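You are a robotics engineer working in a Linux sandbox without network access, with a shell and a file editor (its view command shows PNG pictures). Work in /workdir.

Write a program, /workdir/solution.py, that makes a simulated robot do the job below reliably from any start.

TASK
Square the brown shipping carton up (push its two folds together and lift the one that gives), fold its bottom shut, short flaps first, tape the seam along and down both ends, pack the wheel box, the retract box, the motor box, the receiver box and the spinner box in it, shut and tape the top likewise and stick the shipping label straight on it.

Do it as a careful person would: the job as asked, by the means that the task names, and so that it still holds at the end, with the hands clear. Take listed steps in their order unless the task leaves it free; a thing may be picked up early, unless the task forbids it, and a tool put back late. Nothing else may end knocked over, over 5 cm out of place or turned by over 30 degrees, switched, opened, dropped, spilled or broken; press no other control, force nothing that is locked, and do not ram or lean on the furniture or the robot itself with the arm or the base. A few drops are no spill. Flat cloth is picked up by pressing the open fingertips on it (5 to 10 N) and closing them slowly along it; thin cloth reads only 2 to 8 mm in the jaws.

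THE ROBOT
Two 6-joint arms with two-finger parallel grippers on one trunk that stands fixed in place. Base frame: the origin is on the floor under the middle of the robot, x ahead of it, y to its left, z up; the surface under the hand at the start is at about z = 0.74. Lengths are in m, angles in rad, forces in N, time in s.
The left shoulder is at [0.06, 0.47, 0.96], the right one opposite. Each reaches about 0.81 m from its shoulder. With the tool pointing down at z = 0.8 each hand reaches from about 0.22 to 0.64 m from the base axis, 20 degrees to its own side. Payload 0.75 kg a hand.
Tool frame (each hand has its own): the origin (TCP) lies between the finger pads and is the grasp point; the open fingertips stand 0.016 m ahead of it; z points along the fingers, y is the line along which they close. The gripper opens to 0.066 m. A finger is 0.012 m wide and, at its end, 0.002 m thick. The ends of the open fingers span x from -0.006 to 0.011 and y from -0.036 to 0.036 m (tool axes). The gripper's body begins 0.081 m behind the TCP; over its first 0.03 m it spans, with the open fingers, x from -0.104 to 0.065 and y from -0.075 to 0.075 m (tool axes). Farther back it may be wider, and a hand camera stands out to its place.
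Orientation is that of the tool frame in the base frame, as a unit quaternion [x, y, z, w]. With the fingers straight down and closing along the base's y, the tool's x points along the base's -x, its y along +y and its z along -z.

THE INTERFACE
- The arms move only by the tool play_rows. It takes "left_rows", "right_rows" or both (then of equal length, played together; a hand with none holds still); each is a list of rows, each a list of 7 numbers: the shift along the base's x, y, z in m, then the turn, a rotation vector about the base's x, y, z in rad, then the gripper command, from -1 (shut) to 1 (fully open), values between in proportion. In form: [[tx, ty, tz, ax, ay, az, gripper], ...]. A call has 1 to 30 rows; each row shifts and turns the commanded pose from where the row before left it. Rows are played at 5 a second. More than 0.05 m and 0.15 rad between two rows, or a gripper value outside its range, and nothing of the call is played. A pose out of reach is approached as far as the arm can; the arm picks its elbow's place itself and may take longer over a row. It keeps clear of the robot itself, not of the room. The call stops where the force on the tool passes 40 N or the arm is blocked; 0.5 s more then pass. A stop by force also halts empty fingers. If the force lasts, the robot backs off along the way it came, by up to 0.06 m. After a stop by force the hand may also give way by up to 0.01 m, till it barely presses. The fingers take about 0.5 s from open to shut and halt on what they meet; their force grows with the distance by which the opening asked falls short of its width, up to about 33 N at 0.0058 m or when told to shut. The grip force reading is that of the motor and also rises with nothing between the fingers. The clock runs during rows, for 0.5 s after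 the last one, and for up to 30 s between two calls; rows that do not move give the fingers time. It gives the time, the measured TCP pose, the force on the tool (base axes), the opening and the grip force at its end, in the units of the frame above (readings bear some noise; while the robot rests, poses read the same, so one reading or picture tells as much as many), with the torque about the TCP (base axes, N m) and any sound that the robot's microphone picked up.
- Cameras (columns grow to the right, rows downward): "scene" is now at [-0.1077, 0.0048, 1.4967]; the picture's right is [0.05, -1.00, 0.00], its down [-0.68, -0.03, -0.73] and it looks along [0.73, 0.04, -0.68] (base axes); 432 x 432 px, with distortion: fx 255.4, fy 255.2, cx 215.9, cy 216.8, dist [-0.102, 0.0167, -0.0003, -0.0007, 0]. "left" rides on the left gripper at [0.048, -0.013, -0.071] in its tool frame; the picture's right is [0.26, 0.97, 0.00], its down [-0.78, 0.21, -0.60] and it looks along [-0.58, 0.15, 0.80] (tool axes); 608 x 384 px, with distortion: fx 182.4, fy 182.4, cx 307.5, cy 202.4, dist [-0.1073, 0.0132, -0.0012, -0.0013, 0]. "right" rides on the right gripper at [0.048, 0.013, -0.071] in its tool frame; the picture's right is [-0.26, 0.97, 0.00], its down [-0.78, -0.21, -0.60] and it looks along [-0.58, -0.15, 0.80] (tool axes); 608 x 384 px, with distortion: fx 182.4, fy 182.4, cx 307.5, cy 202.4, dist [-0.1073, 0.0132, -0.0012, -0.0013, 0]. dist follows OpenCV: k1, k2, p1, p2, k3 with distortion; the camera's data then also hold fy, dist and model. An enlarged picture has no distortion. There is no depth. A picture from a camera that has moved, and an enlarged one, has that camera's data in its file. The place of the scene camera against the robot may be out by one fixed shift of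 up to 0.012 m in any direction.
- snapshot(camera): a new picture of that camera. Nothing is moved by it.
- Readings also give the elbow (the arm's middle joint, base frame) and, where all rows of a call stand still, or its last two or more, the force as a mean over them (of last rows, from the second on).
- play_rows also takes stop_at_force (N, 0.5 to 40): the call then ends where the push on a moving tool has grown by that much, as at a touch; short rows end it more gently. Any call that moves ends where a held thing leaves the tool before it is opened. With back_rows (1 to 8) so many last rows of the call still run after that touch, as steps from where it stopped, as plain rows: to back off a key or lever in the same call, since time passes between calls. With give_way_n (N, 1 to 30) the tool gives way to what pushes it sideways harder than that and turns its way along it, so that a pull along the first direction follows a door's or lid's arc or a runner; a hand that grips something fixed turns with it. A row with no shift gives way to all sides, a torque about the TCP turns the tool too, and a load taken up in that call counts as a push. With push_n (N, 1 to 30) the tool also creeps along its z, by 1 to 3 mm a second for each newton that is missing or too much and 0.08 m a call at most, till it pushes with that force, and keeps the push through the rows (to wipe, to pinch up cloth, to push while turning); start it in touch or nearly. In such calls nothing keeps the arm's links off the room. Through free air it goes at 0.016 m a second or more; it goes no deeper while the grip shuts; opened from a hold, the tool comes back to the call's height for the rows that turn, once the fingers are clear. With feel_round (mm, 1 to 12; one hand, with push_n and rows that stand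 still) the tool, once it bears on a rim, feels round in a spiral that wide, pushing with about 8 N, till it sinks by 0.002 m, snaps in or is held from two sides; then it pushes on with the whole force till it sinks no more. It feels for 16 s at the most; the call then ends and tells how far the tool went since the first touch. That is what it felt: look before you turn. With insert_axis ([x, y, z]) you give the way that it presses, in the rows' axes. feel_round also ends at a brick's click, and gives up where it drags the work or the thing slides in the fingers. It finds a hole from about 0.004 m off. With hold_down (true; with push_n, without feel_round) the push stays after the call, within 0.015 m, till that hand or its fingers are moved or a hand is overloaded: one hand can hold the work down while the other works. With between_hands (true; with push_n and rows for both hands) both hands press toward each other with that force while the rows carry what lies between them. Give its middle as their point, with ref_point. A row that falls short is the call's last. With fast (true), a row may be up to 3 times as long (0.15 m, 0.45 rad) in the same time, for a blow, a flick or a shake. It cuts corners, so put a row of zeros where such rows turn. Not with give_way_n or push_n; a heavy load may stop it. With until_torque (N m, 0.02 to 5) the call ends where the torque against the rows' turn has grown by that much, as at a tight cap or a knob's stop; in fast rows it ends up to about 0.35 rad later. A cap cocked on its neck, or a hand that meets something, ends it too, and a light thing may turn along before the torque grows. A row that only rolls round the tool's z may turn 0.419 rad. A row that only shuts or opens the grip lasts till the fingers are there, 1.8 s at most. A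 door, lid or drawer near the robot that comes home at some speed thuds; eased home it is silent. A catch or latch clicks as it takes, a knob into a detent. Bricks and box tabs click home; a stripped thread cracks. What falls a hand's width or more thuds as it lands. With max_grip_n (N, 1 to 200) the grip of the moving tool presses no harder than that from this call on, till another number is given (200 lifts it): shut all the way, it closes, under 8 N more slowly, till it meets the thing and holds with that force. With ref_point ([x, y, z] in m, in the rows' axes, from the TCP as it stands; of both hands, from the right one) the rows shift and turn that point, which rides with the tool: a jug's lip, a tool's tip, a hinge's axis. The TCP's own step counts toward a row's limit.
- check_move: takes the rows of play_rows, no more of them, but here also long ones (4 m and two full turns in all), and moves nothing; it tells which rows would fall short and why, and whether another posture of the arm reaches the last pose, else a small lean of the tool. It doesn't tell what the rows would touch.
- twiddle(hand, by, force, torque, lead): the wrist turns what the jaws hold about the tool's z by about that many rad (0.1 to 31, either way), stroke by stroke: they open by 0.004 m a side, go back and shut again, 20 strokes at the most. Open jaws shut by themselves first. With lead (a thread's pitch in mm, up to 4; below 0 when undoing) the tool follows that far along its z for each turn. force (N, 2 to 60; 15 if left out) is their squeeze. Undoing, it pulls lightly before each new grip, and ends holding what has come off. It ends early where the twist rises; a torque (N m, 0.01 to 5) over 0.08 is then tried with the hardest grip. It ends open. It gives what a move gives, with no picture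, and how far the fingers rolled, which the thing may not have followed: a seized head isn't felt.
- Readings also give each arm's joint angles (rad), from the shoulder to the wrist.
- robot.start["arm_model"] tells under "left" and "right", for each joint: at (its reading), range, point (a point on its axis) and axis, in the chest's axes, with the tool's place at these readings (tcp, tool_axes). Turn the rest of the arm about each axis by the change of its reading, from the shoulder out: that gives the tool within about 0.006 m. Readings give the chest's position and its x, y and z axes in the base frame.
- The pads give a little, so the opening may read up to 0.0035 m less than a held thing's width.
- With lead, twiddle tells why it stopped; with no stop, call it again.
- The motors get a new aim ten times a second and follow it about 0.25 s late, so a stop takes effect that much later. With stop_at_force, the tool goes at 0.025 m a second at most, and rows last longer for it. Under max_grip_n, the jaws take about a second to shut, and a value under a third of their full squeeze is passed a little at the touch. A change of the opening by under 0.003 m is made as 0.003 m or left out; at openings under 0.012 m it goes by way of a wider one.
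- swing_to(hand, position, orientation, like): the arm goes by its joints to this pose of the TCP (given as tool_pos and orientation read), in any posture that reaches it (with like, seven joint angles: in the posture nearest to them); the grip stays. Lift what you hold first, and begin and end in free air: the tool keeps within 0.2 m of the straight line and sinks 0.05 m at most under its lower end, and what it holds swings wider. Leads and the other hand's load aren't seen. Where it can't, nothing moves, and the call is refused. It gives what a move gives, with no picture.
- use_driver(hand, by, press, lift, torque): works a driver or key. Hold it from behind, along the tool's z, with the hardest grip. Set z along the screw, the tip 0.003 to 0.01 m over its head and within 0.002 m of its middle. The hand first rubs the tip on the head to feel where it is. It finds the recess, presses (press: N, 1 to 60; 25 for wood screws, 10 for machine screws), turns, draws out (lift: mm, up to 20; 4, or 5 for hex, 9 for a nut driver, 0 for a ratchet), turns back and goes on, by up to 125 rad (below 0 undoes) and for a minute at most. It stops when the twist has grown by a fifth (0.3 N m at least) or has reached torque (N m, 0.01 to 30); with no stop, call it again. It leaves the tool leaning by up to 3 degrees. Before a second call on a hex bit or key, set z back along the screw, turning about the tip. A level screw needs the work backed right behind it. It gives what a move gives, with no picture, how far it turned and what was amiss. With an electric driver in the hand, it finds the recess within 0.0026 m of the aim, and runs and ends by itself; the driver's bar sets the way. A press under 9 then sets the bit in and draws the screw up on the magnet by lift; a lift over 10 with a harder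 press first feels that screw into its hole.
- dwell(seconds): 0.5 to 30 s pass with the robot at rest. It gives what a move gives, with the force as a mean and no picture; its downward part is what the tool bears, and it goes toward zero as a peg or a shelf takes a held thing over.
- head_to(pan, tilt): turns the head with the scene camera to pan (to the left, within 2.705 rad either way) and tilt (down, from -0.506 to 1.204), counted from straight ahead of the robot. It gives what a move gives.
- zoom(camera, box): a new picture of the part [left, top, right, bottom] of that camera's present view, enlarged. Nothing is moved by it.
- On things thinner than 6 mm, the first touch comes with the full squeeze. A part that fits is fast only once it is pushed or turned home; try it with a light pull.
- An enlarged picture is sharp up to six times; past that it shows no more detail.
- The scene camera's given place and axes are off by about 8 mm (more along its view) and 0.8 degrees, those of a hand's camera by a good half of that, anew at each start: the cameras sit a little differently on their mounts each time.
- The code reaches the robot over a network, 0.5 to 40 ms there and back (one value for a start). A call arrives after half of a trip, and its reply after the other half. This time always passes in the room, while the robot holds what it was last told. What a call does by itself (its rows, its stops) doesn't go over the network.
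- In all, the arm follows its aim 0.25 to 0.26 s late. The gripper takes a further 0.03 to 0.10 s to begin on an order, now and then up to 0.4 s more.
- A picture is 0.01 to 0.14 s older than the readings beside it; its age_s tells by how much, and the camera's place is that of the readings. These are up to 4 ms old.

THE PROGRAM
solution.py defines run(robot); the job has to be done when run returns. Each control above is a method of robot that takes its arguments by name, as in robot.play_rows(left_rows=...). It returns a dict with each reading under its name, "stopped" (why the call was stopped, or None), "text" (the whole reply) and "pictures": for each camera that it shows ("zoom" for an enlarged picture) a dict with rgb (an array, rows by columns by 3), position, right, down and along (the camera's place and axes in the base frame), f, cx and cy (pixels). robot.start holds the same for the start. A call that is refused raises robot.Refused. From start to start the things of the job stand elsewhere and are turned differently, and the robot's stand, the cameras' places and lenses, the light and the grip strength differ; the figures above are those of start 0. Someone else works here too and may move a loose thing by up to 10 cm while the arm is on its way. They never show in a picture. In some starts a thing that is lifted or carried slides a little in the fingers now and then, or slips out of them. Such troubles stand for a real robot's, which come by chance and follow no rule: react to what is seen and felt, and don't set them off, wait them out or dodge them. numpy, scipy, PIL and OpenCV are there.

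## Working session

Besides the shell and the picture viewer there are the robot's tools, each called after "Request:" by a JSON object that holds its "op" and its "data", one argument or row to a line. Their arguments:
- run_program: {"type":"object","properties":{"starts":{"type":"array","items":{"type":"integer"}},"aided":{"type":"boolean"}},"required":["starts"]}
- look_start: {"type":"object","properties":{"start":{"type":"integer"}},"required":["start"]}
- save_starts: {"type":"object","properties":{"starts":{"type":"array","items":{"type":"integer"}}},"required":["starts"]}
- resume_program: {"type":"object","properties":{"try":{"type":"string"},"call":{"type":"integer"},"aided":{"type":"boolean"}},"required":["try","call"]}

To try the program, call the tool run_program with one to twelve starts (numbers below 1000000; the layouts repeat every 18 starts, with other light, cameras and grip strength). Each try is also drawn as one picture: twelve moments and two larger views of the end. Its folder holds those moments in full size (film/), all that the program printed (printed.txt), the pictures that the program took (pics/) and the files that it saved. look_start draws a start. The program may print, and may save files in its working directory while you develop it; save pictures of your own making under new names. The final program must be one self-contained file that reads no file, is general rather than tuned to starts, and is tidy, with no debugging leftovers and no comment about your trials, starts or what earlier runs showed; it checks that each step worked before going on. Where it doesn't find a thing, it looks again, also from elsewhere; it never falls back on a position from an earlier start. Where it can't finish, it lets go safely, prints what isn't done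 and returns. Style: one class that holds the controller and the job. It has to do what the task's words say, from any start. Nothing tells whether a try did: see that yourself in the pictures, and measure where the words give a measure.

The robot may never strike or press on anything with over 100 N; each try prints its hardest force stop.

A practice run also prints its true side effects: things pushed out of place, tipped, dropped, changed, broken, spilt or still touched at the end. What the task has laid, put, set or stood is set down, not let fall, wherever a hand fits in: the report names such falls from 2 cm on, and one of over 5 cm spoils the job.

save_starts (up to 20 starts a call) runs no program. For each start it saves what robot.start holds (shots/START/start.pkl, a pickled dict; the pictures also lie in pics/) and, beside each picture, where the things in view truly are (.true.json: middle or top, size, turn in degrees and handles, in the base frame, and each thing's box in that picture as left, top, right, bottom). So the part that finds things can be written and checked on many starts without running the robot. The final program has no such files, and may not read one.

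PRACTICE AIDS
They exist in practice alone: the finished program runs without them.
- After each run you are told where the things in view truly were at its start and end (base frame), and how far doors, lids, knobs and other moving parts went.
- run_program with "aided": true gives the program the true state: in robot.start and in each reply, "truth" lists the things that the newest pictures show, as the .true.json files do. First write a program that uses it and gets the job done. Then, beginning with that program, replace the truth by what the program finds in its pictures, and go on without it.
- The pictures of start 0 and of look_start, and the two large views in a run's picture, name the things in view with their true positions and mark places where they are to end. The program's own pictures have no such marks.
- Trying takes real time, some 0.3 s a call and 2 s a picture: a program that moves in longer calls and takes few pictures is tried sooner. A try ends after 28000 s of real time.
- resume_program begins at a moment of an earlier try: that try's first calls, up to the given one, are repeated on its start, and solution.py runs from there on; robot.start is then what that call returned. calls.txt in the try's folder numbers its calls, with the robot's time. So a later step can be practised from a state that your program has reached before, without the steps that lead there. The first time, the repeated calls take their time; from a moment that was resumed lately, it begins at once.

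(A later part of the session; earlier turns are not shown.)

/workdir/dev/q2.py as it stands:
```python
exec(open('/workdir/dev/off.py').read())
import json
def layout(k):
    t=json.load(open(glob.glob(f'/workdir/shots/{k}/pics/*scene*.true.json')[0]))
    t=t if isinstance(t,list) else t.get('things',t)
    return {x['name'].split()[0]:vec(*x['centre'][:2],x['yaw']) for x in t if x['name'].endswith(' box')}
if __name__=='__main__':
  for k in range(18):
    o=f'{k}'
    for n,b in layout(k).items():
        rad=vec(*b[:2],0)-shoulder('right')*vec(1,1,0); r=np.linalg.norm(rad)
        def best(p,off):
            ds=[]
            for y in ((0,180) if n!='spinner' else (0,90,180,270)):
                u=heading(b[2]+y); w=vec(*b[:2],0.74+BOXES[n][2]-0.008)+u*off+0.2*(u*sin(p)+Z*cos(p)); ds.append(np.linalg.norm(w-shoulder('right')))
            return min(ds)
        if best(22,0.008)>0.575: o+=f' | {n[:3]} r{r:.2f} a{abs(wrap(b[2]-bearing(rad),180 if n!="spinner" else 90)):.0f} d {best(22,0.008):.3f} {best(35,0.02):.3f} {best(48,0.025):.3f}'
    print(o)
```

```bash
cd /workdir; ls; wc -l src/*.py dev/*.py; cat dev/full.py; cat dev/m8.py | tail -20; cat dev/mk.sh
```

```text
__pycache__
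dev
pics
runs
shots
solution.py
src
start0
view
   156 src/a_geometry.py
   203 src/b_vision.py
   196 src/c_arms.py
   139 src/d_sight.py
   331 src/e_carton.py
   155 src/f_tape.py
   124 src/g_pack.py
    92 src/h_label.py
    39 src/y_job.py
     4 src/z_run.py
   243 dev/base.py
    55 dev/calib.py
    57 dev/calib2.py
   283 dev/core.py
    43 dev/dry.py
    78 dev/dv.py
    25 dev/e1.py
    28 dev/e10.py
    21 dev/e11.py
    21 dev/e12.py
     7 dev/e13.py
    19 dev/e14.py
    22 dev/e15.py
    22 dev/e16.py
    13 dev/e17.py
    17 dev/e2.py
    26 dev/e3.py
    21 dev/e4.py
    18 dev/e5.py
    20 dev/e6.py
    24 dev/e7.py
    34 dev/e8.py
    12 dev/e9.py
     7 dev/ed.py
    23 dev/f1.py
    12 dev/f2.py
    15 dev/f3.py
    14 dev/f4.py
    19 dev/f5.py
     8 dev/f6.py
    18 dev/f7.py
    21 dev/f8.py
    14 dev/f9.py
    18 dev/full.py
    16 dev/g.py
    16 dev/kin.py
    24 dev/lay.py
    16 dev/lg.py
    11 dev/m1.py
     7 dev/m2.py
    11 dev/m3.py
    10 dev/m4.py
     4 dev/m5.py
    13 dev/m6.py
    30 dev/m7.py
    39 dev/m8.py
    18 dev/mont.py
    16 dev/off.py
    19 dev/p1.py
     8 dev/q1.py
    18 dev/q2.py
    14 dev/rect.py
    37 dev/srch.py
    23 dev/st.py
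    16 dev/sysid.py
    10 dev/sysid2.py
    21 dev/sysid3.py
    13 dev/sysid4.py
     9 dev/t1.py
    17 dev/t10.py
    11 dev/t11.py
    12 dev/t2.py
    16 dev/t3.py
     7 dev/t4.py
    37 dev/t5.py
    38 dev/t6.py
    19 dev/t7.py
    15 dev/t8.py
     9 dev/t9.py
  3317 total
STEPS=['calibrate','slide_flat','pop_open','stand_up','twist_square','fold_short_flaps','carry','crease_long_flaps','hold_long_flaps','tape_seam','turn_over','flare_long_flaps','stow_box','fold_top','stick_label']
def wrapstep(name):
    f=getattr(Dev,name)
    def g(s,*a,**k):
        r=f(s,*a,**k); s.v['k']=s.v.get('k',0)+1
        if name=='stow_box': boxline(s,a[0],'stowed')
        if name=='stick_label': labline(s,'end')
        if name in('tape_seam','stick_label'): s.peek(s.middle(),0.4,f'{name}{s.v["k"]}')
        s.save(f'{s.v["k"]:02d}{name.split("_")[0]}'); return r
    setattr(Dev,name,g)
for _n in STEPS: wrapstep(_n)
def job(s,first=0,last=9):
    for step in [s.calibrate,s.square_up,s.shut_bottom,s.seal,s.turn_over,s.pack,s.fold_top,s.seal,s.stick_label][first:last]: step()
    print('ALL DONE')
if DRY:
    Dev.span=lambda s:(0.41 if s.jaws['left']<0 and s.target('right')[0][2]<0.8 else 0.39); _i=Dev.insist
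    Dev.insist=lambda s,a,d,f:a(); Dev.taped=lambda s:True
    _tw=Dev.pop_open
STEPS=['calibrate','slide_flat','pop_open','stand_up','twist_square','fold_short_flaps','carry','crease_long_flaps','hold_long_flaps','tape_seam','turn_over','flare_long_flaps','stow_box','fold_top','stick_label']
def wrapstep(name):
    f=getattr(Dev,name)
    def g(s,*a,**k):
        r=f(s,*a,**k); s.v['k']=s.v.get('k',0)+1
        if name=='stow_box': boxline(s,a[0],'stowed')
        if name=='stick_label': labline(s,'end')
        if name in('tape_seam','stick_label'): s.peek(s.middle(),0.4,f'{name}{s.v["k"]}')
        s.save(f'{s.v["k"]:02d}{name.split("_")[0]}'); return r
    setattr(Dev,name,g)
for _n in STEPS: wrapstep(_n)
def job(s,first=0,last=9):
    for step in [s.calibrate,s.square_up,s.shut_bottom,s.seal,s.turn_over,s.pack,s.fold_top,s.seal,s.stick_label][first:last]: step()
    print('ALL DONE')
if DRY:
    Dev.span=lambda s:(0.41 if s.jaws['left']<0 and s.target('right')[0][2]<0.8 else 0.39); _i=Dev.insist
    Dev.insist=lambda s,a,d,f:a(); Dev.taped=lambda s:True
    _tw=Dev.pop_open
def main(robot,S):
    s=Dev(robot); S.append(s); job(s)
#!/bin/bash
# usage: mk.sh main.py [state]   builds the dev solution and dry-runs it
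cd /workdir; cat src/[a-y]_*.py dev/dv.py dev/g.py "$1" > solution.py; python3 dev/dry.py $2
```

```bash
cd /workdir; cat src/c_arms.py src/d_sight.py
```

```text
# Where the carton is worked on: x, y and the way of its seam.
FLAT_PLACE = vec(0.44, 0.02, 90)
STAND_PLACE = vec(0.39, 0.02, 90)
TAPE_PLACE = vec(0.37, 0.06, 41)
TURN_PLACE = vec(0.38, 0.02, 47)

# Two stacks that leave the near short flap room to swing. For each box: the box under it, how far behind
# its middle it is held, and its middle along the seam with the hand's lean, as it sinks and as it is let go.
STOWAGE = {'wheel': (None, 0.016, (0.04, 28), (0.072, 30)), 'retract': ('wheel', 0.016, (0.04, 28), (0.072, 30)),
           'motor': (None, 0.0, (-0.022, 15), (-0.008, 18)), 'receiver': ('retract', 0.012, (0.04, 28), (0.072, 31)),
           'spinner': ('motor', 0.0, (-0.012, 18), (-0.002, 18))}

# Joint angles from which the hand cameras look at the flat carton.
OUTLOOKS = np.array([[0.5, 0.6, 1.0, 0.35, 1.7, -0.3], [0.0, 0.33, 1.7, 0.74, 1.38, -1.36], [0.27, 0.34, 1.76, 0.68, 1.11, -2.1],
                     [0.55, -0.04, 2.2, 0.52, 0.51, -1.02], [0.75, 0.17, 1.9, 0.0, 0.67, 0.22], [0.65, 0.09, 2.0, -0.05, 0.66, 1.36],
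                     [1.1, 0.06, 1.76, -0.55, 1.17, 1.13], [0.62, 0.5, 1.1, -0.08, 1.62, 1.3]])


class Packer:
    def __init__(self, robot):
        self.robot = robot
        self.now = robot.start
        self.bias = {h: np.zeros(6) for h in HANDS}  # true joint angles less their readings
        self.trim = {h: np.zeros(6) for h in HANDS}  # lead of the aim that carries the load
        self.lead = {h: np.zeros(6) for h in HANDS}  # lead of the aim that overcomes friction
        self.aim = {h: self.reading(h) for h in HANDS}  # what the motors were last told
        self.goal = {h: self.joints(h) for h in HANDS}  # where the joints are meant to be
        self.jaws = {h: 1.0 for h in HANDS}
        self.heard = ''
        self.adrift = set()  # hands whose aim the robot has cut short
        self.gain = {c: np.ones(3) for c in CAMERAS}  # white balance
        self.slip = {c: np.zeros(6) for c in CAMERAS}  # errors of the cameras on their mounts
        self.lens = {}
        self.stance = 'lying'
        self.place = vec(0.42, 0.01, 90, 2)  # the carton's x, y, way of its seam and angle between its walls
        self.gun = self.gun_place = None  # the tape gun's pose in the left hand and on the table
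        self.packed = {}  # the level of the top of each box in the carton
        self.upper, self.lower = np.zeros(4), np.zeros(4)  # angles of its flaps

    # Arms

    def call(self, name, **arguments):
        reply = getattr(self.robot, name)(**arguments)
        if 'left_tool_pos' in reply:
            self.now = reply
        self.heard += ' '.join(line for line in reply['text'].splitlines() if line.startswith('heard'))
        return reply

    def reading(self, hand):
        return np.array(self.now[hand + '_tool_pos']), Rotation.from_quat(self.now[hand + '_orientation']).as_matrix()

    def joints(self, hand):
        return np.delete(self.now[hand + '_joint angles'], 2) + self.bias[hand]

    def pose(self, hand):
        return forward(hand, self.joints(hand))

    def target(self, hand):
        return forward(hand, self.goal[hand])

    def gap(self, hand):
        return self.now[hand + '_finger_gap']

    def span(self):
        """The distance between the two hands' fingertips."""
        left, right = (placed(self.pose(h), Z * TIP) for h in HANDS)
        return np.linalg.norm(left - right)

    def solve(self, hand, pose):
        q = inverse(hand, pose)
        if q is None:
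            raise RuntimeError(f'the {hand} hand cannot reach {pose[0].round(3)}')
        return q

    def drive(self, paths, push={}):
        """Play lists of joint angles, one per hand, with the leads for load and friction added."""
        count = max(map(len, paths.values()))
        rows = {h: [] for h in paths}
        last = {h: self.joints(h) for h in paths}
        for i in range(count):
            aims = {}
            for h, path in paths.items():
                q = self.goal[h] = path[min(i, len(path) - 1)]
                way = q - last[h]
                self.lead[h] = np.where(np.abs(way) > 0.002, FRICTION * np.sign(way), self.lead[h] * (i > 0))
                last[h] = q
                lead = self.trim[h] + self.lead[h] + self.strain(h, push.get(h, np.zeros(3)))
                aims[h] = forward(h, np.clip(q - self.bias[h] + lead, LOW, HIGH))
            parts = max(steps(self.aim[h], aims[h], 0.049, 0.147) for h in paths)
            for h in paths:
                rows[h] += [[*map(float, offset(self.aim[h], aims[h]) / parts), float(self.jaws[h])]] * parts
                self.aim[h] = aims[h]
        for i in range(0, len(rows[h]), 30):
            reply = self.call('play_rows', **{h + '_rows': rows[h][i:i + 30] for h in paths})
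            self.adrift |= {h for h in paths if h + ' hand out of reach' in reply['text']}
            if reply['stopped']:
                for h in paths:
                    self.aim[h], self.goal[h] = self.reading(h), self.joints(h)
                    self.adrift.add(h)
                    self.relax(h)
                raise RuntimeError(f'a move was cut short ({reply["stopped"]})')

    def route(self, paths, shift, angle):
        """Joint angles along straight lines through lists of poses, in step for both hands."""
        paths = {h: path if isinstance(path, list) else [path] for h, path in paths.items()}
        here = {h: self.target(h) for h in paths}
        out = {h: [] for h in paths}
        for i in range(max(map(len, paths.values()))):
            there = {h: path[min(i, len(path) - 1)] for h, path in paths.items()}
            count = max(steps(here[h], there[h], shift, angle) for h in paths)
            for h in paths:
                out[h] += [self.solve(h, between(here[h], there[h], (k + 1) / count)) for k in range(count)]
            here = there
        return out

    def glide(self, shift=0.03, push={}, **paths):
        """Move along straight lines through poses, without feedback on the way; `push` gives forces to put on."""
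        self.drive(self.route(paths, shift, 0.12), push)

    def travel(self, **poses):
        """Move through free air, joint by joint."""
        paths = {}
        for h, pose in poses.items():
            q0, q1 = self.goal[h], self.solve(h, pose)
            marks = [forward(h, q0 + (q1 - q0) * t) for t in np.linspace(0, 1, 11)]
            count = max(steps(a, b, 0.004, 0.013) for a, b in zip(marks, marks[1:]))
            paths[h] = [q0 + (q1 - q0) * (k + 1) / count for k in range(count)]
        self.drive(paths)

    def learn_load(self, hand):
        """Take over as load whatever part of the joints' lag friction cannot explain."""
        q = inverse(hand, self.aim[hand])
        if q is not None:
            lag = q + self.bias[hand] - self.joints(hand) - self.strain(hand, np.zeros(3))
            self.trim[hand] = np.clip(np.clip(self.trim[hand], lag - FRICTION, lag + FRICTION), -MAX_TRIM, MAX_TRIM)

    def strain(self, hand, push):
        """How far the joints give under a push of the fingertips or the roller, and under the gun's weight."""
        J, R = jacobian(hand, self.goal[hand]), self.target(hand)[1]
        loads = [(Z * TIP, push)]
        if hand == 'left' and self.gun:
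            loads = [(self.gun[0], push), (placed(self.gun, GUN_CENTRE), Z * GUN_WEIGHT)]
        return sum(np.r_[force, np.cross(R @ point, force)] for point, force in loads) @ J / STIFFNESS

    def relax(self, *hands):
        for h in hands:
            self.trim[h] = np.zeros(6)

    def creep(self, shift, **paths):
        """Move through poses in short steps, making up for the load."""
        route = self.route(paths, shift, shift * 10)
        for qs in zip(*route.values()):
            for h in route:
                self.learn_load(h)
            self.drive({h: [q] for h, q in zip(route, qs)})

    def miss(self, hand):
        return offset(self.target(hand), self.pose(hand))

    def settle(self, *hands, within=0.002, tries=4):
        for _ in range(tries):
            late = [h for h in hands if np.linalg.norm(self.miss(h) * vec(1, 1, 1, 0.1, 0.1, 0.1)) > within]
            if not late:
                return
            for h in late:
                self.learn_load(h)
            self.drive({h: [self.goal[h]] for h in late})

    def grip(self, rows=3, **jaws):
        self.jaws.update(jaws)
        self.call('play_rows', **{h + '_rows': [[0.0] * 6 + [float(g)]] * rows for h, g in jaws.items()})

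    def swing(self, hand, pose):
        """Give the motors a fresh aim."""
        q = self.goal[hand] = self.solve(hand, pose)
        self.adrift.discard(hand)
        p, R = self.aim[hand] = forward(hand, q - self.bias[hand])
        self.call('swing_to', hand=hand, position=p.tolist(), orientation=Rotation.from_matrix(R).as_quat().tolist(),
                  like=np.insert(q - self.bias[hand], 2, 0).tolist())

    def rise(self, height, *hands):
        self.relax(*hands)
        low = [h for h in hands if self.target(h)[0][2] < height - 0.01]
        if low:
            self.glide(0.04, **{h: shifted(self.target(h), Z * (height - self.target(h)[0][2])) for h in low})

    def park(self, *hands):
        """Out of the way, with the hand cameras facing the middle of the table."""
        self.relax(*hands)
        self.jaws.update(dict.fromkeys(hands, 1))
        poses = {h: (vec(0.33, 0.38 * SIDE[h], 1.06), frame(-Z, x=Y * SIDE[h])) for h in hands}
        self.travel(**poses)
        for h in self.adrift & set(hands):
            self.swing(h, poses[h])

    # Sight

    def look(self, camera, middle=None, size=None):
        """A view from a camera; with a middle and a size, an enlarged one of that space."""
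        joints = self.joints(camera) - self.bias[camera] if camera in HANDS else None
        if middle is None:
            picture = self.call('snapshot', camera=camera)['pictures'][camera]
        else:
            lens = self.corrected(dict(self.lens[camera], joints=joints))
            whole = vec(*lens['rgb'].shape[1::-1]) - 1
            part = whole * np.clip(size * lens['f'][0] / np.linalg.norm(middle - lens['pose'][0]) / whole[1], 0.17, 1)
            corner = np.clip(project(lens, middle) - part / 2, 0, whole - part)
            picture = self.call('zoom', camera=camera, box=[round(v) for v in (*corner, *corner + part)])['pictures']['zoom']
        view = make_view(picture, self.gain[camera])
        view.update(camera=camera, joints=joints, mount=view['pose'])
        if camera in HANDS:
            view['mount'] = compose(invert(forward(camera, joints)), view['pose'])
        if middle is None:
            self.lens[camera] = view
        return self.corrected(view)

    def corrected(self, view):
        return dict(view, pose=eye(view, self.bias.get(view['camera']), self.slip[view['camera']]))

    def solids(self, place, upper, rocked=0.0):
        rock = Z * TALL - turn(X, rocked) @ Z * TALL, turn(X, rocked)
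        return placed(compose(carton_pose(self.stance, *place), rock), carton_solids(place[3], upper, self.lower))

    def middle(self):
        return carton_pose(self.stance, *self.place)[0]

    def match(self, views, shear=0.5, flaps=1):
        """Fit the carton to the views and tell how well it fits; the numbers say how unsure its angles are."""
        likes = [likeness(v, 'carton', 'tape') for v in views]

        def draw(x):
            solids = self.solids(x[:4], x[4:8], x[8])
            return [project(v, solids) for v in views]

        guess = np.r_[self.place, self.upper, 0]
        spread = np.r_[0.04, 0.04, 12, shear, np.ones(4) * flaps, 2 if self.stance == 'upright' and len(views) > 1 else 0.01]
        rough = overlay(lambda x: draw(np.r_[x, guess[4:]]), self.place, spread[:4] * vec(1, 1, 1, shear > 1), likes)[0]
        x, quality = fit(draw, np.r_[rough, guess[4:]], guess, spread, views, likes, (10, 6, 3))
        return x[:4], x[4:8], quality

    def survey(self, cameras=CAMERAS, **unsure):
        """Find the carton anew and tell how far it is from where it was thought to be."""
        for size in (0.55, 0.9):
            place, upper, quality = self.match([self.look(c, self.middle(), size) for c in cameras], **unsure)
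            if quality > 0.55:
                change = np.linalg.norm((place - self.place) * vec(1, 1, 0.002, 0))
                self.place, self.upper = place, upper
                return change
        raise RuntimeError('the carton is not seen in the shape that it should have')

    def locate(self, layers, views, pose_of, guesses, spread):
        """Fit a thing, given as layers of solids with their colours, from the best of some guesses."""
        seen = [(v, solids, likeness(v, *colours)) for v in views for solids, colours in layers]
        likes = [like for _, _, like in seen]

        def draw(x):
            pose = pose_of(x)
            return [project(v, placed(pose, solids)) for v, solids, _ in seen]

        rough = max((overlay(draw, guess, spread, likes) for guess in guesses), key=lambda found: found[1])[0]
        return fit(draw, rough, rough, spread, [v for v, _, _ in seen], likes, (8, 5, 3))

    def patches(self, view, colour, z, least, most):
        """Middles of the patches of a colour over the table whose area, in m2 at the level z, is in the range."""
        mask = cv2.morphologyEx((likeness(view, colour) > 0).astype(np.uint8), cv2.MORPH_CLOSE, np.ones((5, 5)))
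        mask = cv2.morphologyEx(mask, cv2.MORPH_OPEN, np.ones((3, 3)))
        found = []
        for outline in cv2.findContours(mask, cv2.RETR_EXTERNAL, cv2.CHAIN_APPROX_NONE)[0]:
            points = on_level(view, outline[:, 0].astype(float), z)[:, :2]
            x, y = points.mean(0)
            if 0.15 < x < 0.85 and abs(y) < 0.68 and least < cv2.contourArea(points.astype(np.float32)) < most:
                found.append((x, y))
        return found

    def balance(self, views):
        """Take the white balance of a camera from the carton's board."""
        solids = self.solids(self.place, self.upper)
        board = [v['rgb'][(paint(project(v, solids), v['rgb'].shape[:2]) > 0) & (likeness(v, 'warm') > 0)] for v in views]
        if sum(map(len, board)) < 500:
            raise RuntimeError('the flat carton is not found')
        gain = CARD_RGB / np.median(np.concatenate(board), axis=0)
        self.gain[views[0]['camera']] *= gain
        return [tinted(v, gain) for v in views]

    def centre_on_fingers(self, views):
        """The shift of a hand camera on its mount, from the outline of the open fingers."""
        view = dict(views[0], rgb=np.percentile([v['rgb'] for v in views], 85, axis=0))
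        dark = np.where(view['rgb'].max(2) < 0.3, 1, -1).astype(np.float32)
        return fit(lambda x: [project(dict(view, pose=shifted(view['mount'], x)), FINGERS)],
                   np.zeros(3), np.zeros(3), np.full(3, 0.005), [view], [dark], (14, 7, 3, 2))[0]

    def calibrate(self):
        """Find the joints' and the cameras' errors from many views of the flat carton's outline."""
        self.call('head_to', pan=0.0, tilt=0.85)
        self.park(*HANDS)
        self.balance([self.look('scene')])
        for _ in range(3):
            self.survey(['scene'])
            views = {h: [self.look(h)] for h in HANDS}
            for q in OUTLOOKS:
                self.travel(**{h: forward(h, q) for h in HANDS})
                for h in HANDS:
                    views[h].append(self.look(h))
            self.park(*HANDS)
            if self.survey(['scene']) < 0.004 and self.adjust(views) > 0.7:
                return
        raise RuntimeError('the cameras do not agree about the flat carton')

    def adjust(self, views):
        views = {c: self.balance(v) for c, v in dict(views, scene=[self.look('scene', self.middle(), 0.6)]).items()}
        likes = {c: [likeness(v, 'carton') for v in views[c]] for c in CAMERAS}

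        def draw(x, cameras=CAMERAS):
            solids = self.solids(np.r_[x[:3], self.place[3]], self.upper)
            errors = dict(zip(CAMERAS, x[3:].reshape(3, 2, 6)))
            return [project(dict(v, pose=eye(v, *errors[c])), solids) for c in cameras for v in views[c]]

        arm, mount = vec(0.02, 0.02, 0.02, 0.04, 0.04, 0.05), np.repeat([0.0005, 0.005], 3)
        spread = np.r_[0.03, 0.03, 3, arm, np.repeat([0.008, 0.012], 3), arm, mount, arm, mount]
        guess = np.r_[self.place[:3], np.zeros(36)]
        for h, at in zip(HANDS, (15, 27)):
            guess[at + 6:at + 9] = self.centre_on_fingers(views[h])
        x = guess.copy()
        for h, at in zip(HANDS, (15, 27)):
            x[at:at + 6] = overlay(lambda b: draw(np.r_[x[:at], b, x[at + 6:]], [h]), np.zeros(6), arm, likes[h])[0]
        x, quality = fit(draw, x, guess, spread, *(sum((a[c] for c in CAMERAS), []) for a in (views, likes)), (12, 8, 4, 3, 3))
        self.place[:3] = x[:3]
        for c, (bias, slip) in zip(CAMERAS, x[3:].reshape(3, 2, 6)):
            self.slip[c] = slip
            if c in HANDS:
                self.goal[c] = self.goal[c] + bias - self.bias[c]
                self.bias[c] = bias
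        return quality
```

```bash
cd /workdir; cat src/e_carton.py
```

```text
    # The carton

    def axes(self):
        """The carton's middle on the floor, the way of its seam and the way to the left of that."""
        return vec(*self.place[:2], 0), heading(self.place[2]), heading(self.place[2] + 90)

    def near(self, x, y, seam, within):
        return np.linalg.norm((self.place[:3] - vec(x, y, seam)) * vec(1, 1, 0.002)) < within

    def insist(self, action, done, failure):
        for _ in range(3):
            if done():
                return
            action()
        if not done():
            raise RuntimeError(failure)

    def hover(self, poses):
        """Bring the hands to the poses that the function gives, anew if the carton has been moved meanwhile."""
        for _ in range(4):
            self.travel(**poses())
            if self.survey(['scene']) < 0.012:
                return
        raise RuntimeError('the carton does not stay in its place')

    def slide_flat(self):
        """Press two fingertips on the flat carton and slide it to the middle of the table, the tips trailing."""
        def spots(place):
            return {h: vec(*place[:2], TABLE + 0.01) + heading(place[2]) * 0.13 * SIDE[h] for h in HANDS}

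        def ways():
            return {h: unit(spots(FLAT_PLACE)[h] - spots(self.place)[h]) for h in HANDS}

        def tips(place, rise):
            return {h: tip_at(p + Z * rise, leaning(ways()[h] * vec(15, 8, 0), x=-X)) for h, p in spots(place).items()}

        self.jaws.update(left=-1, right=-1)
        self.hover(lambda: tips(self.place, 0.06))
        self.glide(0.015, **tips(self.place, 0.008))
        self.settle(*HANDS)
        self.glide(0.01, {h: -Z * 5 for h in HANDS}, **tips(self.place, 0))
        self.glide(0.008, {h: ways()[h] * 5 - Z * 5 for h in HANDS}, **tips(FLAT_PLACE, 0))
        self.rise(0.83, *HANDS)
        self.place[:3] = FLAT_PLACE
        self.survey(['scene'])

    def pop_open(self, height):
        """Push the two folds together, lift the right one and lead it up till the walls stand square."""
        def tips(shear, gap=0.0, rise=0.0):
            c, d, W = self.axes()
            share = np.interp(shear, [45, 75], [0, 1])
            fold = c + d * (LONG + WIDE - 0.125 * share) + W * (0.02 - 0.015 * share) + Z * (TABLE + rise)
            other = fold - d * 2 * (LONG + WIDE * cos(shear)) + Z * (height + 2 * WIDE * (sin(shear) - sin(2)))
            lean = np.interp(shear, [60, 88], [22, 40])
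            return {'left': tip_at(fold + d * (0.003 + gap) + Z * 0.001, leaning(d * lean, x=W), 0.003),
                    'right': tip_at(other - d * (0.003 + gap), leaning(-d * 25, x=W), 0.003)}

        def squeeze(force, lift, *shears):
            d = self.axes()[1]
            self.glide(0.011, {'left': -d * force, 'right': d * force + Z * lift}, **in_step([tips(shear) for shear in shears]))

        self.jaws.update(left=-1, right=-1)
        self.hover(lambda: tips(2, 0.008, 0.07))
        self.glide(0.02, **tips(2, 0.008, 0.015))
        self.settle(*HANDS)
        self.glide(0.008, **in_step([tips(2, 0.008), tips(2, 0.004)]))
        self.settle(*HANDS, within=0.001)
        squeeze(3, 0, 2)
        squeeze(7, 0, 2)
        flat, shear = self.span(), 2
        if flat > 2 * (LONG + WIDE) - 0.009:
            for shear, force in ((9, 9), (12, 15), (20, 15), (31, 12)):
                squeeze(force, 2, shear)
            if flat - 0.06 < self.span() < flat - 0.007:
                for shear, force in ((45, 8), (60, 6), (75, 5), (90, 4.5)):
                    squeeze(force, 1, shear)
                squeeze(1.5, 0, 75, 60, 45, 35)
                shear = 35
                self.place[3] = 30
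            else:
                squeeze(4, 0, 15, 2)
                shear = 2
        self.relax(*HANDS)
        self.glide(0.02, **tips(shear, 0.015, 0.03))
        self.rise(0.95, *HANDS)
        self.park(*HANDS)
        self.survey(shear=20)

    def stand_up(self):
        """Take the lying carton by the flap of its top wall, draw it nearer and tip it up over its far edge."""
        def grasp(depth, rise):
            c, d, W = self.axes()
            edge = c + W * (half - depth) - d * aside + Z * (TABLE + height + rise)
            return tip_at(edge, turn(d, 40) @ frame(heading(self.place[2] - 65), y=-Z))

        def tipped(angle):
            x, y, seam = self.place[:3] + (STAND_PLACE - X * (half + height / 2) - self.place[:3]) * min(angle / 55, 1)
            d, W, pitch = heading(seam), heading(seam + 90), max(angle, 40)
            foot = vec(x, y, TABLE - 0.004) - W * half - d * aside
            hinge = foot + turn(d, angle) @ (W * (2 * half - FLAP) + Z * height)
            return tip_at(hinge + turn(d, pitch) @ W * (FLAP - 0.022), turn(d, pitch) @ frame(heading(seam - 65), y=-Z))

        half, aside = TALL + BOARD + FLAP, 0.02 * cos(self.place[3])
        self.jaws['right'] = 1
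        height = 1.5 * BOARD + 2 * WIDE * sin(self.place[3])
        self.hover(lambda: {'right': grasp(-0.01, 0.1)})
        self.glide(0.02, right=grasp(0.004, 0.015))
        self.settle('right')
        self.glide(0.015, right=grasp(0.028, -0.004))
        self.jaws['right'] = -1
        self.glide(0.008, right=grasp(0.028, 0.028))
        self.glide(0.02, right=[tipped(angle) for angle in (15, 30, 45, 55)])
        self.glide(0.012, right=[tipped(angle) for angle in (65, 75, 85, 93, 90)])
        self.grip(right=0.3)
        self.rise(TABLE + 2 * half + 0.03, 'right')
        self.park('right')
        self.stance = 'on stilts'
        self.place[:3] = STAND_PLACE
        self.survey(shear=10, flaps=5)

    def twist_square(self):
        """Take the short flaps and bend the walls' creases past square, so that they spring back to square."""
        def grasps(place, z):
            c, d, u = vec(*place[:2], z), heading(place[2]), heading(place[2] + place[3])
            reach = d * LONG + u * 0.025 - np.cross(Z, u) * BOARD / 2
            return {h: tip_at(c + reach * SIDE[h], frame(-Z, x=u)) for h in HANDS}

        self.jaws.update(left=0.2, right=0.2)
        self.hover(lambda: grasps(self.place, 1.04))
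        self.settle(*HANDS)
        self.glide(0.015, **grasps(self.place, 0.975))
        self.grip(left=-1, right=-1)
        self.glide(0.02, **in_step([grasps(np.r_[STAND_PLACE, shear], 0.98) for shear in (60, 90, 120, 146, 146, 120, 90)]))
        self.grip(left=0.3, right=0.3)
        self.rise(1.05, *HANDS)
        self.park(*HANDS)
        self.place = np.r_[STAND_PLACE, 90]
        self.survey(shear=15, flaps=3)

    def square_up(self):
        self.insist(self.slide_flat, lambda: self.near(*FLAT_PLACE, 0.018), 'the flat carton does not slide')
        heights = iter((0.006, 0.004, 0.008))
        self.insist(lambda: self.pop_open(next(heights)), lambda: self.place[3] > 18, 'the carton does not open')
        self.stand_up()
        self.insist(self.twist_square, lambda: self.place[3] > 82, 'the carton does not stay square')

    def on_flap(self, index, angle, radius, gap):
        """A point that is `gap` off the outer face of an upper flap at this angle."""
        c, d, W = self.axes()
        out, hinge = (-W, d, W, -d)[index], self.middle()[2] + TALL + BOARD * (index % 2 == 0)
        return (c + out * ((WIDE, LONG)[index % 2] - radius * sin(angle) + gap * cos(angle))
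                + Z * (hinge + radius * cos(angle) + gap * sin(angle)))

    def short_flap_tips(self, angle, gap=0.004, radius=0.06):
        lean = np.interp(angle, [130, 150, 170], [20, 0, -15])
        radius = radius if angle <= 130 else 0.045
        outs = {h: self.axes()[1] * SIDE[h] for h in HANDS}
        return {h: tip_at(self.on_flap(2 - SIDE[h], angle, radius, gap), leaning(out * lean, x=-out), 0.008)
                for h, out in outs.items()}

    def fold_short_flaps(self):
        """Bend both short flaps far into the carton, so that they spring back no farther than to level."""
        tips = self.short_flap_tips
        self.jaws.update(left=-1, right=-1)
        self.hover(lambda: tips(0, 0.025, 0.11))
        self.glide(0.02, **tips(0, 0.02))
        self.settle(*HANDS, within=0.003)
        self.glide(**in_step([tips(angle) for angle in range(0, 131, 10)]))
        self.glide(0.008, **in_step([tips(angle) for angle in (140, 150, 160, 170, 170)]))
        if max(np.linalg.norm(self.miss(h)[:3]) for h in HANDS) > 0.025:
            raise RuntimeError('the short flaps do not fold in')
        self.glide(0.02, **in_step([tips(150), tips(125)]))
        self.rise(self.middle()[2] + 0.17, *HANDS)
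        self.upper[1::2] = 95
        self.park(*HANDS)
        self.survey(flaps=3)

    def carry(self, goal):
        """Move the open carton by its left long flap."""
        def grasp(place, rise):
            d, W = heading(place[2]), heading(place[2] + 90)
            return tip_at(vec(*place[:2], top + rise) + W * (WIDE + BOARD / 2), leaning(d * 12, x=d))

        top = self.middle()[2] + TALL + BOARD + FLAP
        self.jaws['left'] = 0.2
        self.hover(lambda: {'left': grasp(self.place, 0.03)})
        self.settle('left', within=0.003)
        self.glide(left=grasp(self.place, -0.03))
        self.grip(left=-1)
        self.glide(left=[grasp(self.place[:3] + (goal - self.place[:3]) * t, 0.012) for t in (0, 0.33, 0.66, 1)])
        self.glide(0.012, left=grasp(goal, -0.028))
        self.grip(left=0.2)
        self.rise(top + 0.05, 'left')
        self.park('left')
        self.place[:3] = goal
        self.survey(flaps=3)

    def long_flap_tips(self, angle, gap=0.004, radius=0.057):
        c, d, W = self.axes()
        return {'left': tip_at(self.on_flap(2, angle, radius, gap), leaning(W * 38, x=-d), 0.003),
                'right': tip_at(self.on_flap(0, angle, radius, gap), leaning(-W * 30 - d * 18, y=d), 0.003)}

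    def flare_long_flaps(self):
        """Bend the long flaps outward to make room for the hand."""
        def tips(angle, gap=-0.005, radius=0.068):
            return self.long_flap_tips(angle, gap, radius)

        self.jaws.update(left=-1, right=-1)
        self.hover(lambda: tips(-25, -0.03, 0.13))
        self.glide(**tips(0, -0.022, 0.1))
        self.settle(*HANDS, within=0.003)
        self.glide(0.015, **in_step([tips(0, -0.018)] + [tips(-angle) for angle in range(0, 51, 10)]))
        self.glide(**in_step([tips(-25, -0.02), tips(-25, -0.03, 0.13)]))
        self.upper[::2] = -15
        self.park(*HANDS)
        self.survey(flaps=8)

    def fold_long_flaps(self, *hands):
        def tips(angle, *where):
            return {h: self.long_flap_tips(angle, *where)[h] for h in hands}

        start = min(self.upper[::2].min(), 0)
        self.glide(**tips(start, 0.014))
        self.settle(*hands)
        self.creep(0.005, **in_step([tips(angle) for angle in np.linspace(start, 20, 4)]))
        self.creep(0.01, **in_step([tips(angle) for angle in range(30, 81, 10)]))
        self.relax(*hands)
        self.glide(0.01, dict.fromkeys(hands, -Z * 9), **in_step([tips(90), tips(95), tips(95)]))

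    def leave_long_flaps(self):
        self.relax(*HANDS)
        way_out = [self.long_flap_tips(angle, 0.015) for angle in range(90, 29, -10)] + [self.long_flap_tips(20, 0.04, 0.12)]
        self.glide(**in_step(way_out))
        self.upper[:] = 48, 90, 48, 90
        self.park(*HANDS)
        self.survey(flaps=10)

    def crease_long_flaps(self):
        self.jaws.update(left=-1, right=-1)
        self.hover(lambda: self.long_flap_tips(0, 0.035, 0.115))
        self.fold_long_flaps(*HANDS)
        self.leave_long_flaps()

    def fold_top(self):
        """The boxes leave the far short flap no room to be bent in, so it is held down till a long flap lies on it."""
        def far(angle, gap=0.004, radius=0.06):
            c, d, W = self.axes()
            return tip_at(self.on_flap(1, angle, radius, gap) + W * 0.035, leaning(d * 20 + W * 8, x=-W), 0.003)

        def tips(angle, *where):
            return {'left': far(min(angle, 93), *where), 'right': self.short_flap_tips(angle, *where)['right']}

        self.jaws.update(left=-1, right=-1)
        self.hover(lambda: tips(0, 0.025, 0.11))
        self.glide(0.02, **tips(0, 0.02))
        self.settle(*HANDS, within=0.003)
        self.glide(**in_step([tips(angle) for angle in range(0, 101, 10)]))
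        self.glide(0.01, {'left': -Z * 8}, left=[far(93)] * 2)
        self.glide(0.008, right=[tips(angle)['right'] for angle in (110, 120, 130, 140)])
        self.glide(0.008, {'right': -self.axes()[1] * 5}, right=[tips(angle)['right'] for angle in (150, 160, 170, 170)])
        if np.linalg.norm(self.miss('right')[:3]) > 0.025:
            raise RuntimeError('the near short flap does not fold in')
        self.glide(0.02, right=[tips(angle)['right'] for angle in (150, 125)])
        self.rise(self.top() + 0.12, 'right')
        self.travel(right=self.long_flap_tips(self.upper[0], 0.03, 0.115)['right'])
        self.fold_long_flaps('right')
        self.rise(self.top() + 0.12, 'left')
        self.travel(left=self.long_flap_tips(self.upper[2], 0.03, 0.115)['left'])
        self.fold_long_flaps('left')
        self.leave_long_flaps()

    def seam_hold(self, rise, lean=30, askew=30):
        c, d, W = self.axes()
        way = heading(self.place[2] - 180 + askew)
        return tip_at(c + d * 0.033 + Z * (self.top() + rise), leaning(way * lean, x=way), 0.011)

    def top(self):
        return self.middle()[2] + TALL + 2 * BOARD

    def hold_long_flaps(self):
        """Push the creased long flaps shut, one finger of the right hand on each, leaning so far that the tips slide."""
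        self.jaws['right'] = 1
        for _ in range(3):
            self.hover(lambda: {'right': self.seam_hold(0.08, 42, 10)})
            self.settle('right')
            self.glide(0.01, right=self.seam_hold(0.04, 42, 10))
            self.glide(0.01, {'right': -Z * 7}, right=self.seam_hold(0.02, 42, 10))
            self.glide(0.01, {'right': -Z * 14}, right=[self.seam_hold(0, 42, 10)] * 2 + [self.seam_hold(0)] * 2)
            if self.miss('right')[2] < 0.008:
                self.upper[:] = 90
                self.survey(['scene'], flaps=3)
                return
            self.rise(self.top() + 0.08, 'right')
            self.park('right')
            self.survey(flaps=10)
        raise RuntimeError('the long flaps do not shut')

    def turn_over(self):
        """Hold the carton by two opposite corners, each between the pads of a hand, and roll it about that diagonal."""
        def tips(place, z, roll, lean, gap=0.0):
            axes = turn(Z, place[2] + DIAGONAL) @ turn(X, roll) @ turn(Z, 45 - DIAGONAL)
            out, across, up = axes.T
            corner = axes @ turn(Z, -45) @ vec(LONG + BOARD, WIDE + BOARD, 0) + out * (gap - 0.017)
            return {h: tip_at(vec(*place[:2], z) + corner * side,
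                              frame(-out * side * cos(lean) - up * sin(lean), y=across * side), 0.003) for h, side in SIDE.items()}

        def squeeze(place, *stages, force=13, shift=0.03):
            push = {h: -heading(place[2] + DIAGONAL) * force * SIDE[h] for h in HANDS}
            self.glide(shift, push, **in_step([tips(place, *stage) for stage in stages]))

        self.jaws.update(left=0.2, right=0.2)
        self.hover(lambda: {h: shifted(pose, Z * 0.11) for h, pose in tips(self.place, 0.86, 0, 45, 0.035).items()})
        self.glide(**tips(self.place, 0.86, 0, 45, 0.022))
        squeeze(self.place, (0.86, 0, 45), force=2, shift=0.01)
        squeeze(self.place, (0.86, 0, 45), (0.86, 0, 45), (0.86, 0, 45), (0.9, 0, 45), shift=0.015)
        squeeze(TURN_PLACE, (0.97, 0, 45))
        if self.span() < 0.25:
            raise RuntimeError('the carton is not lifted')
        for roll, lean in ((0, 30), (0, 15), (0, 0), (-30, 0), (-60, 0), (-90, 0), (-120, 0), (-150, 0), (-180, 0)):
            squeeze(TURN_PLACE, (0.97, roll, lean))
        for z, lean in ((0.93, -12), (0.89, -25), (0.86, -38), (0.835, -38)):
            squeeze(TURN_PLACE, (z, -180, lean))
        squeeze(TURN_PLACE, (0.808, -180, -38), shift=0.006)
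        self.jaws.update(left=1, right=1)
        self.relax(*HANDS)
        self.glide(**in_step([tips(TURN_PLACE, z, -180, -38, gap) for z, gap in ((0.815, 0), (0.815, 0), (0.84, 0.04), (1.0, 0.04))]))
        self.park(*HANDS)
        self.stance, self.upper, self.lower = 'upright', self.lower, self.upper
        self.place = np.r_[TURN_PLACE[:2], TURN_PLACE[2] + 2 * DIAGONAL, 180 - self.place[3]]
        self.survey(flaps=5)
```

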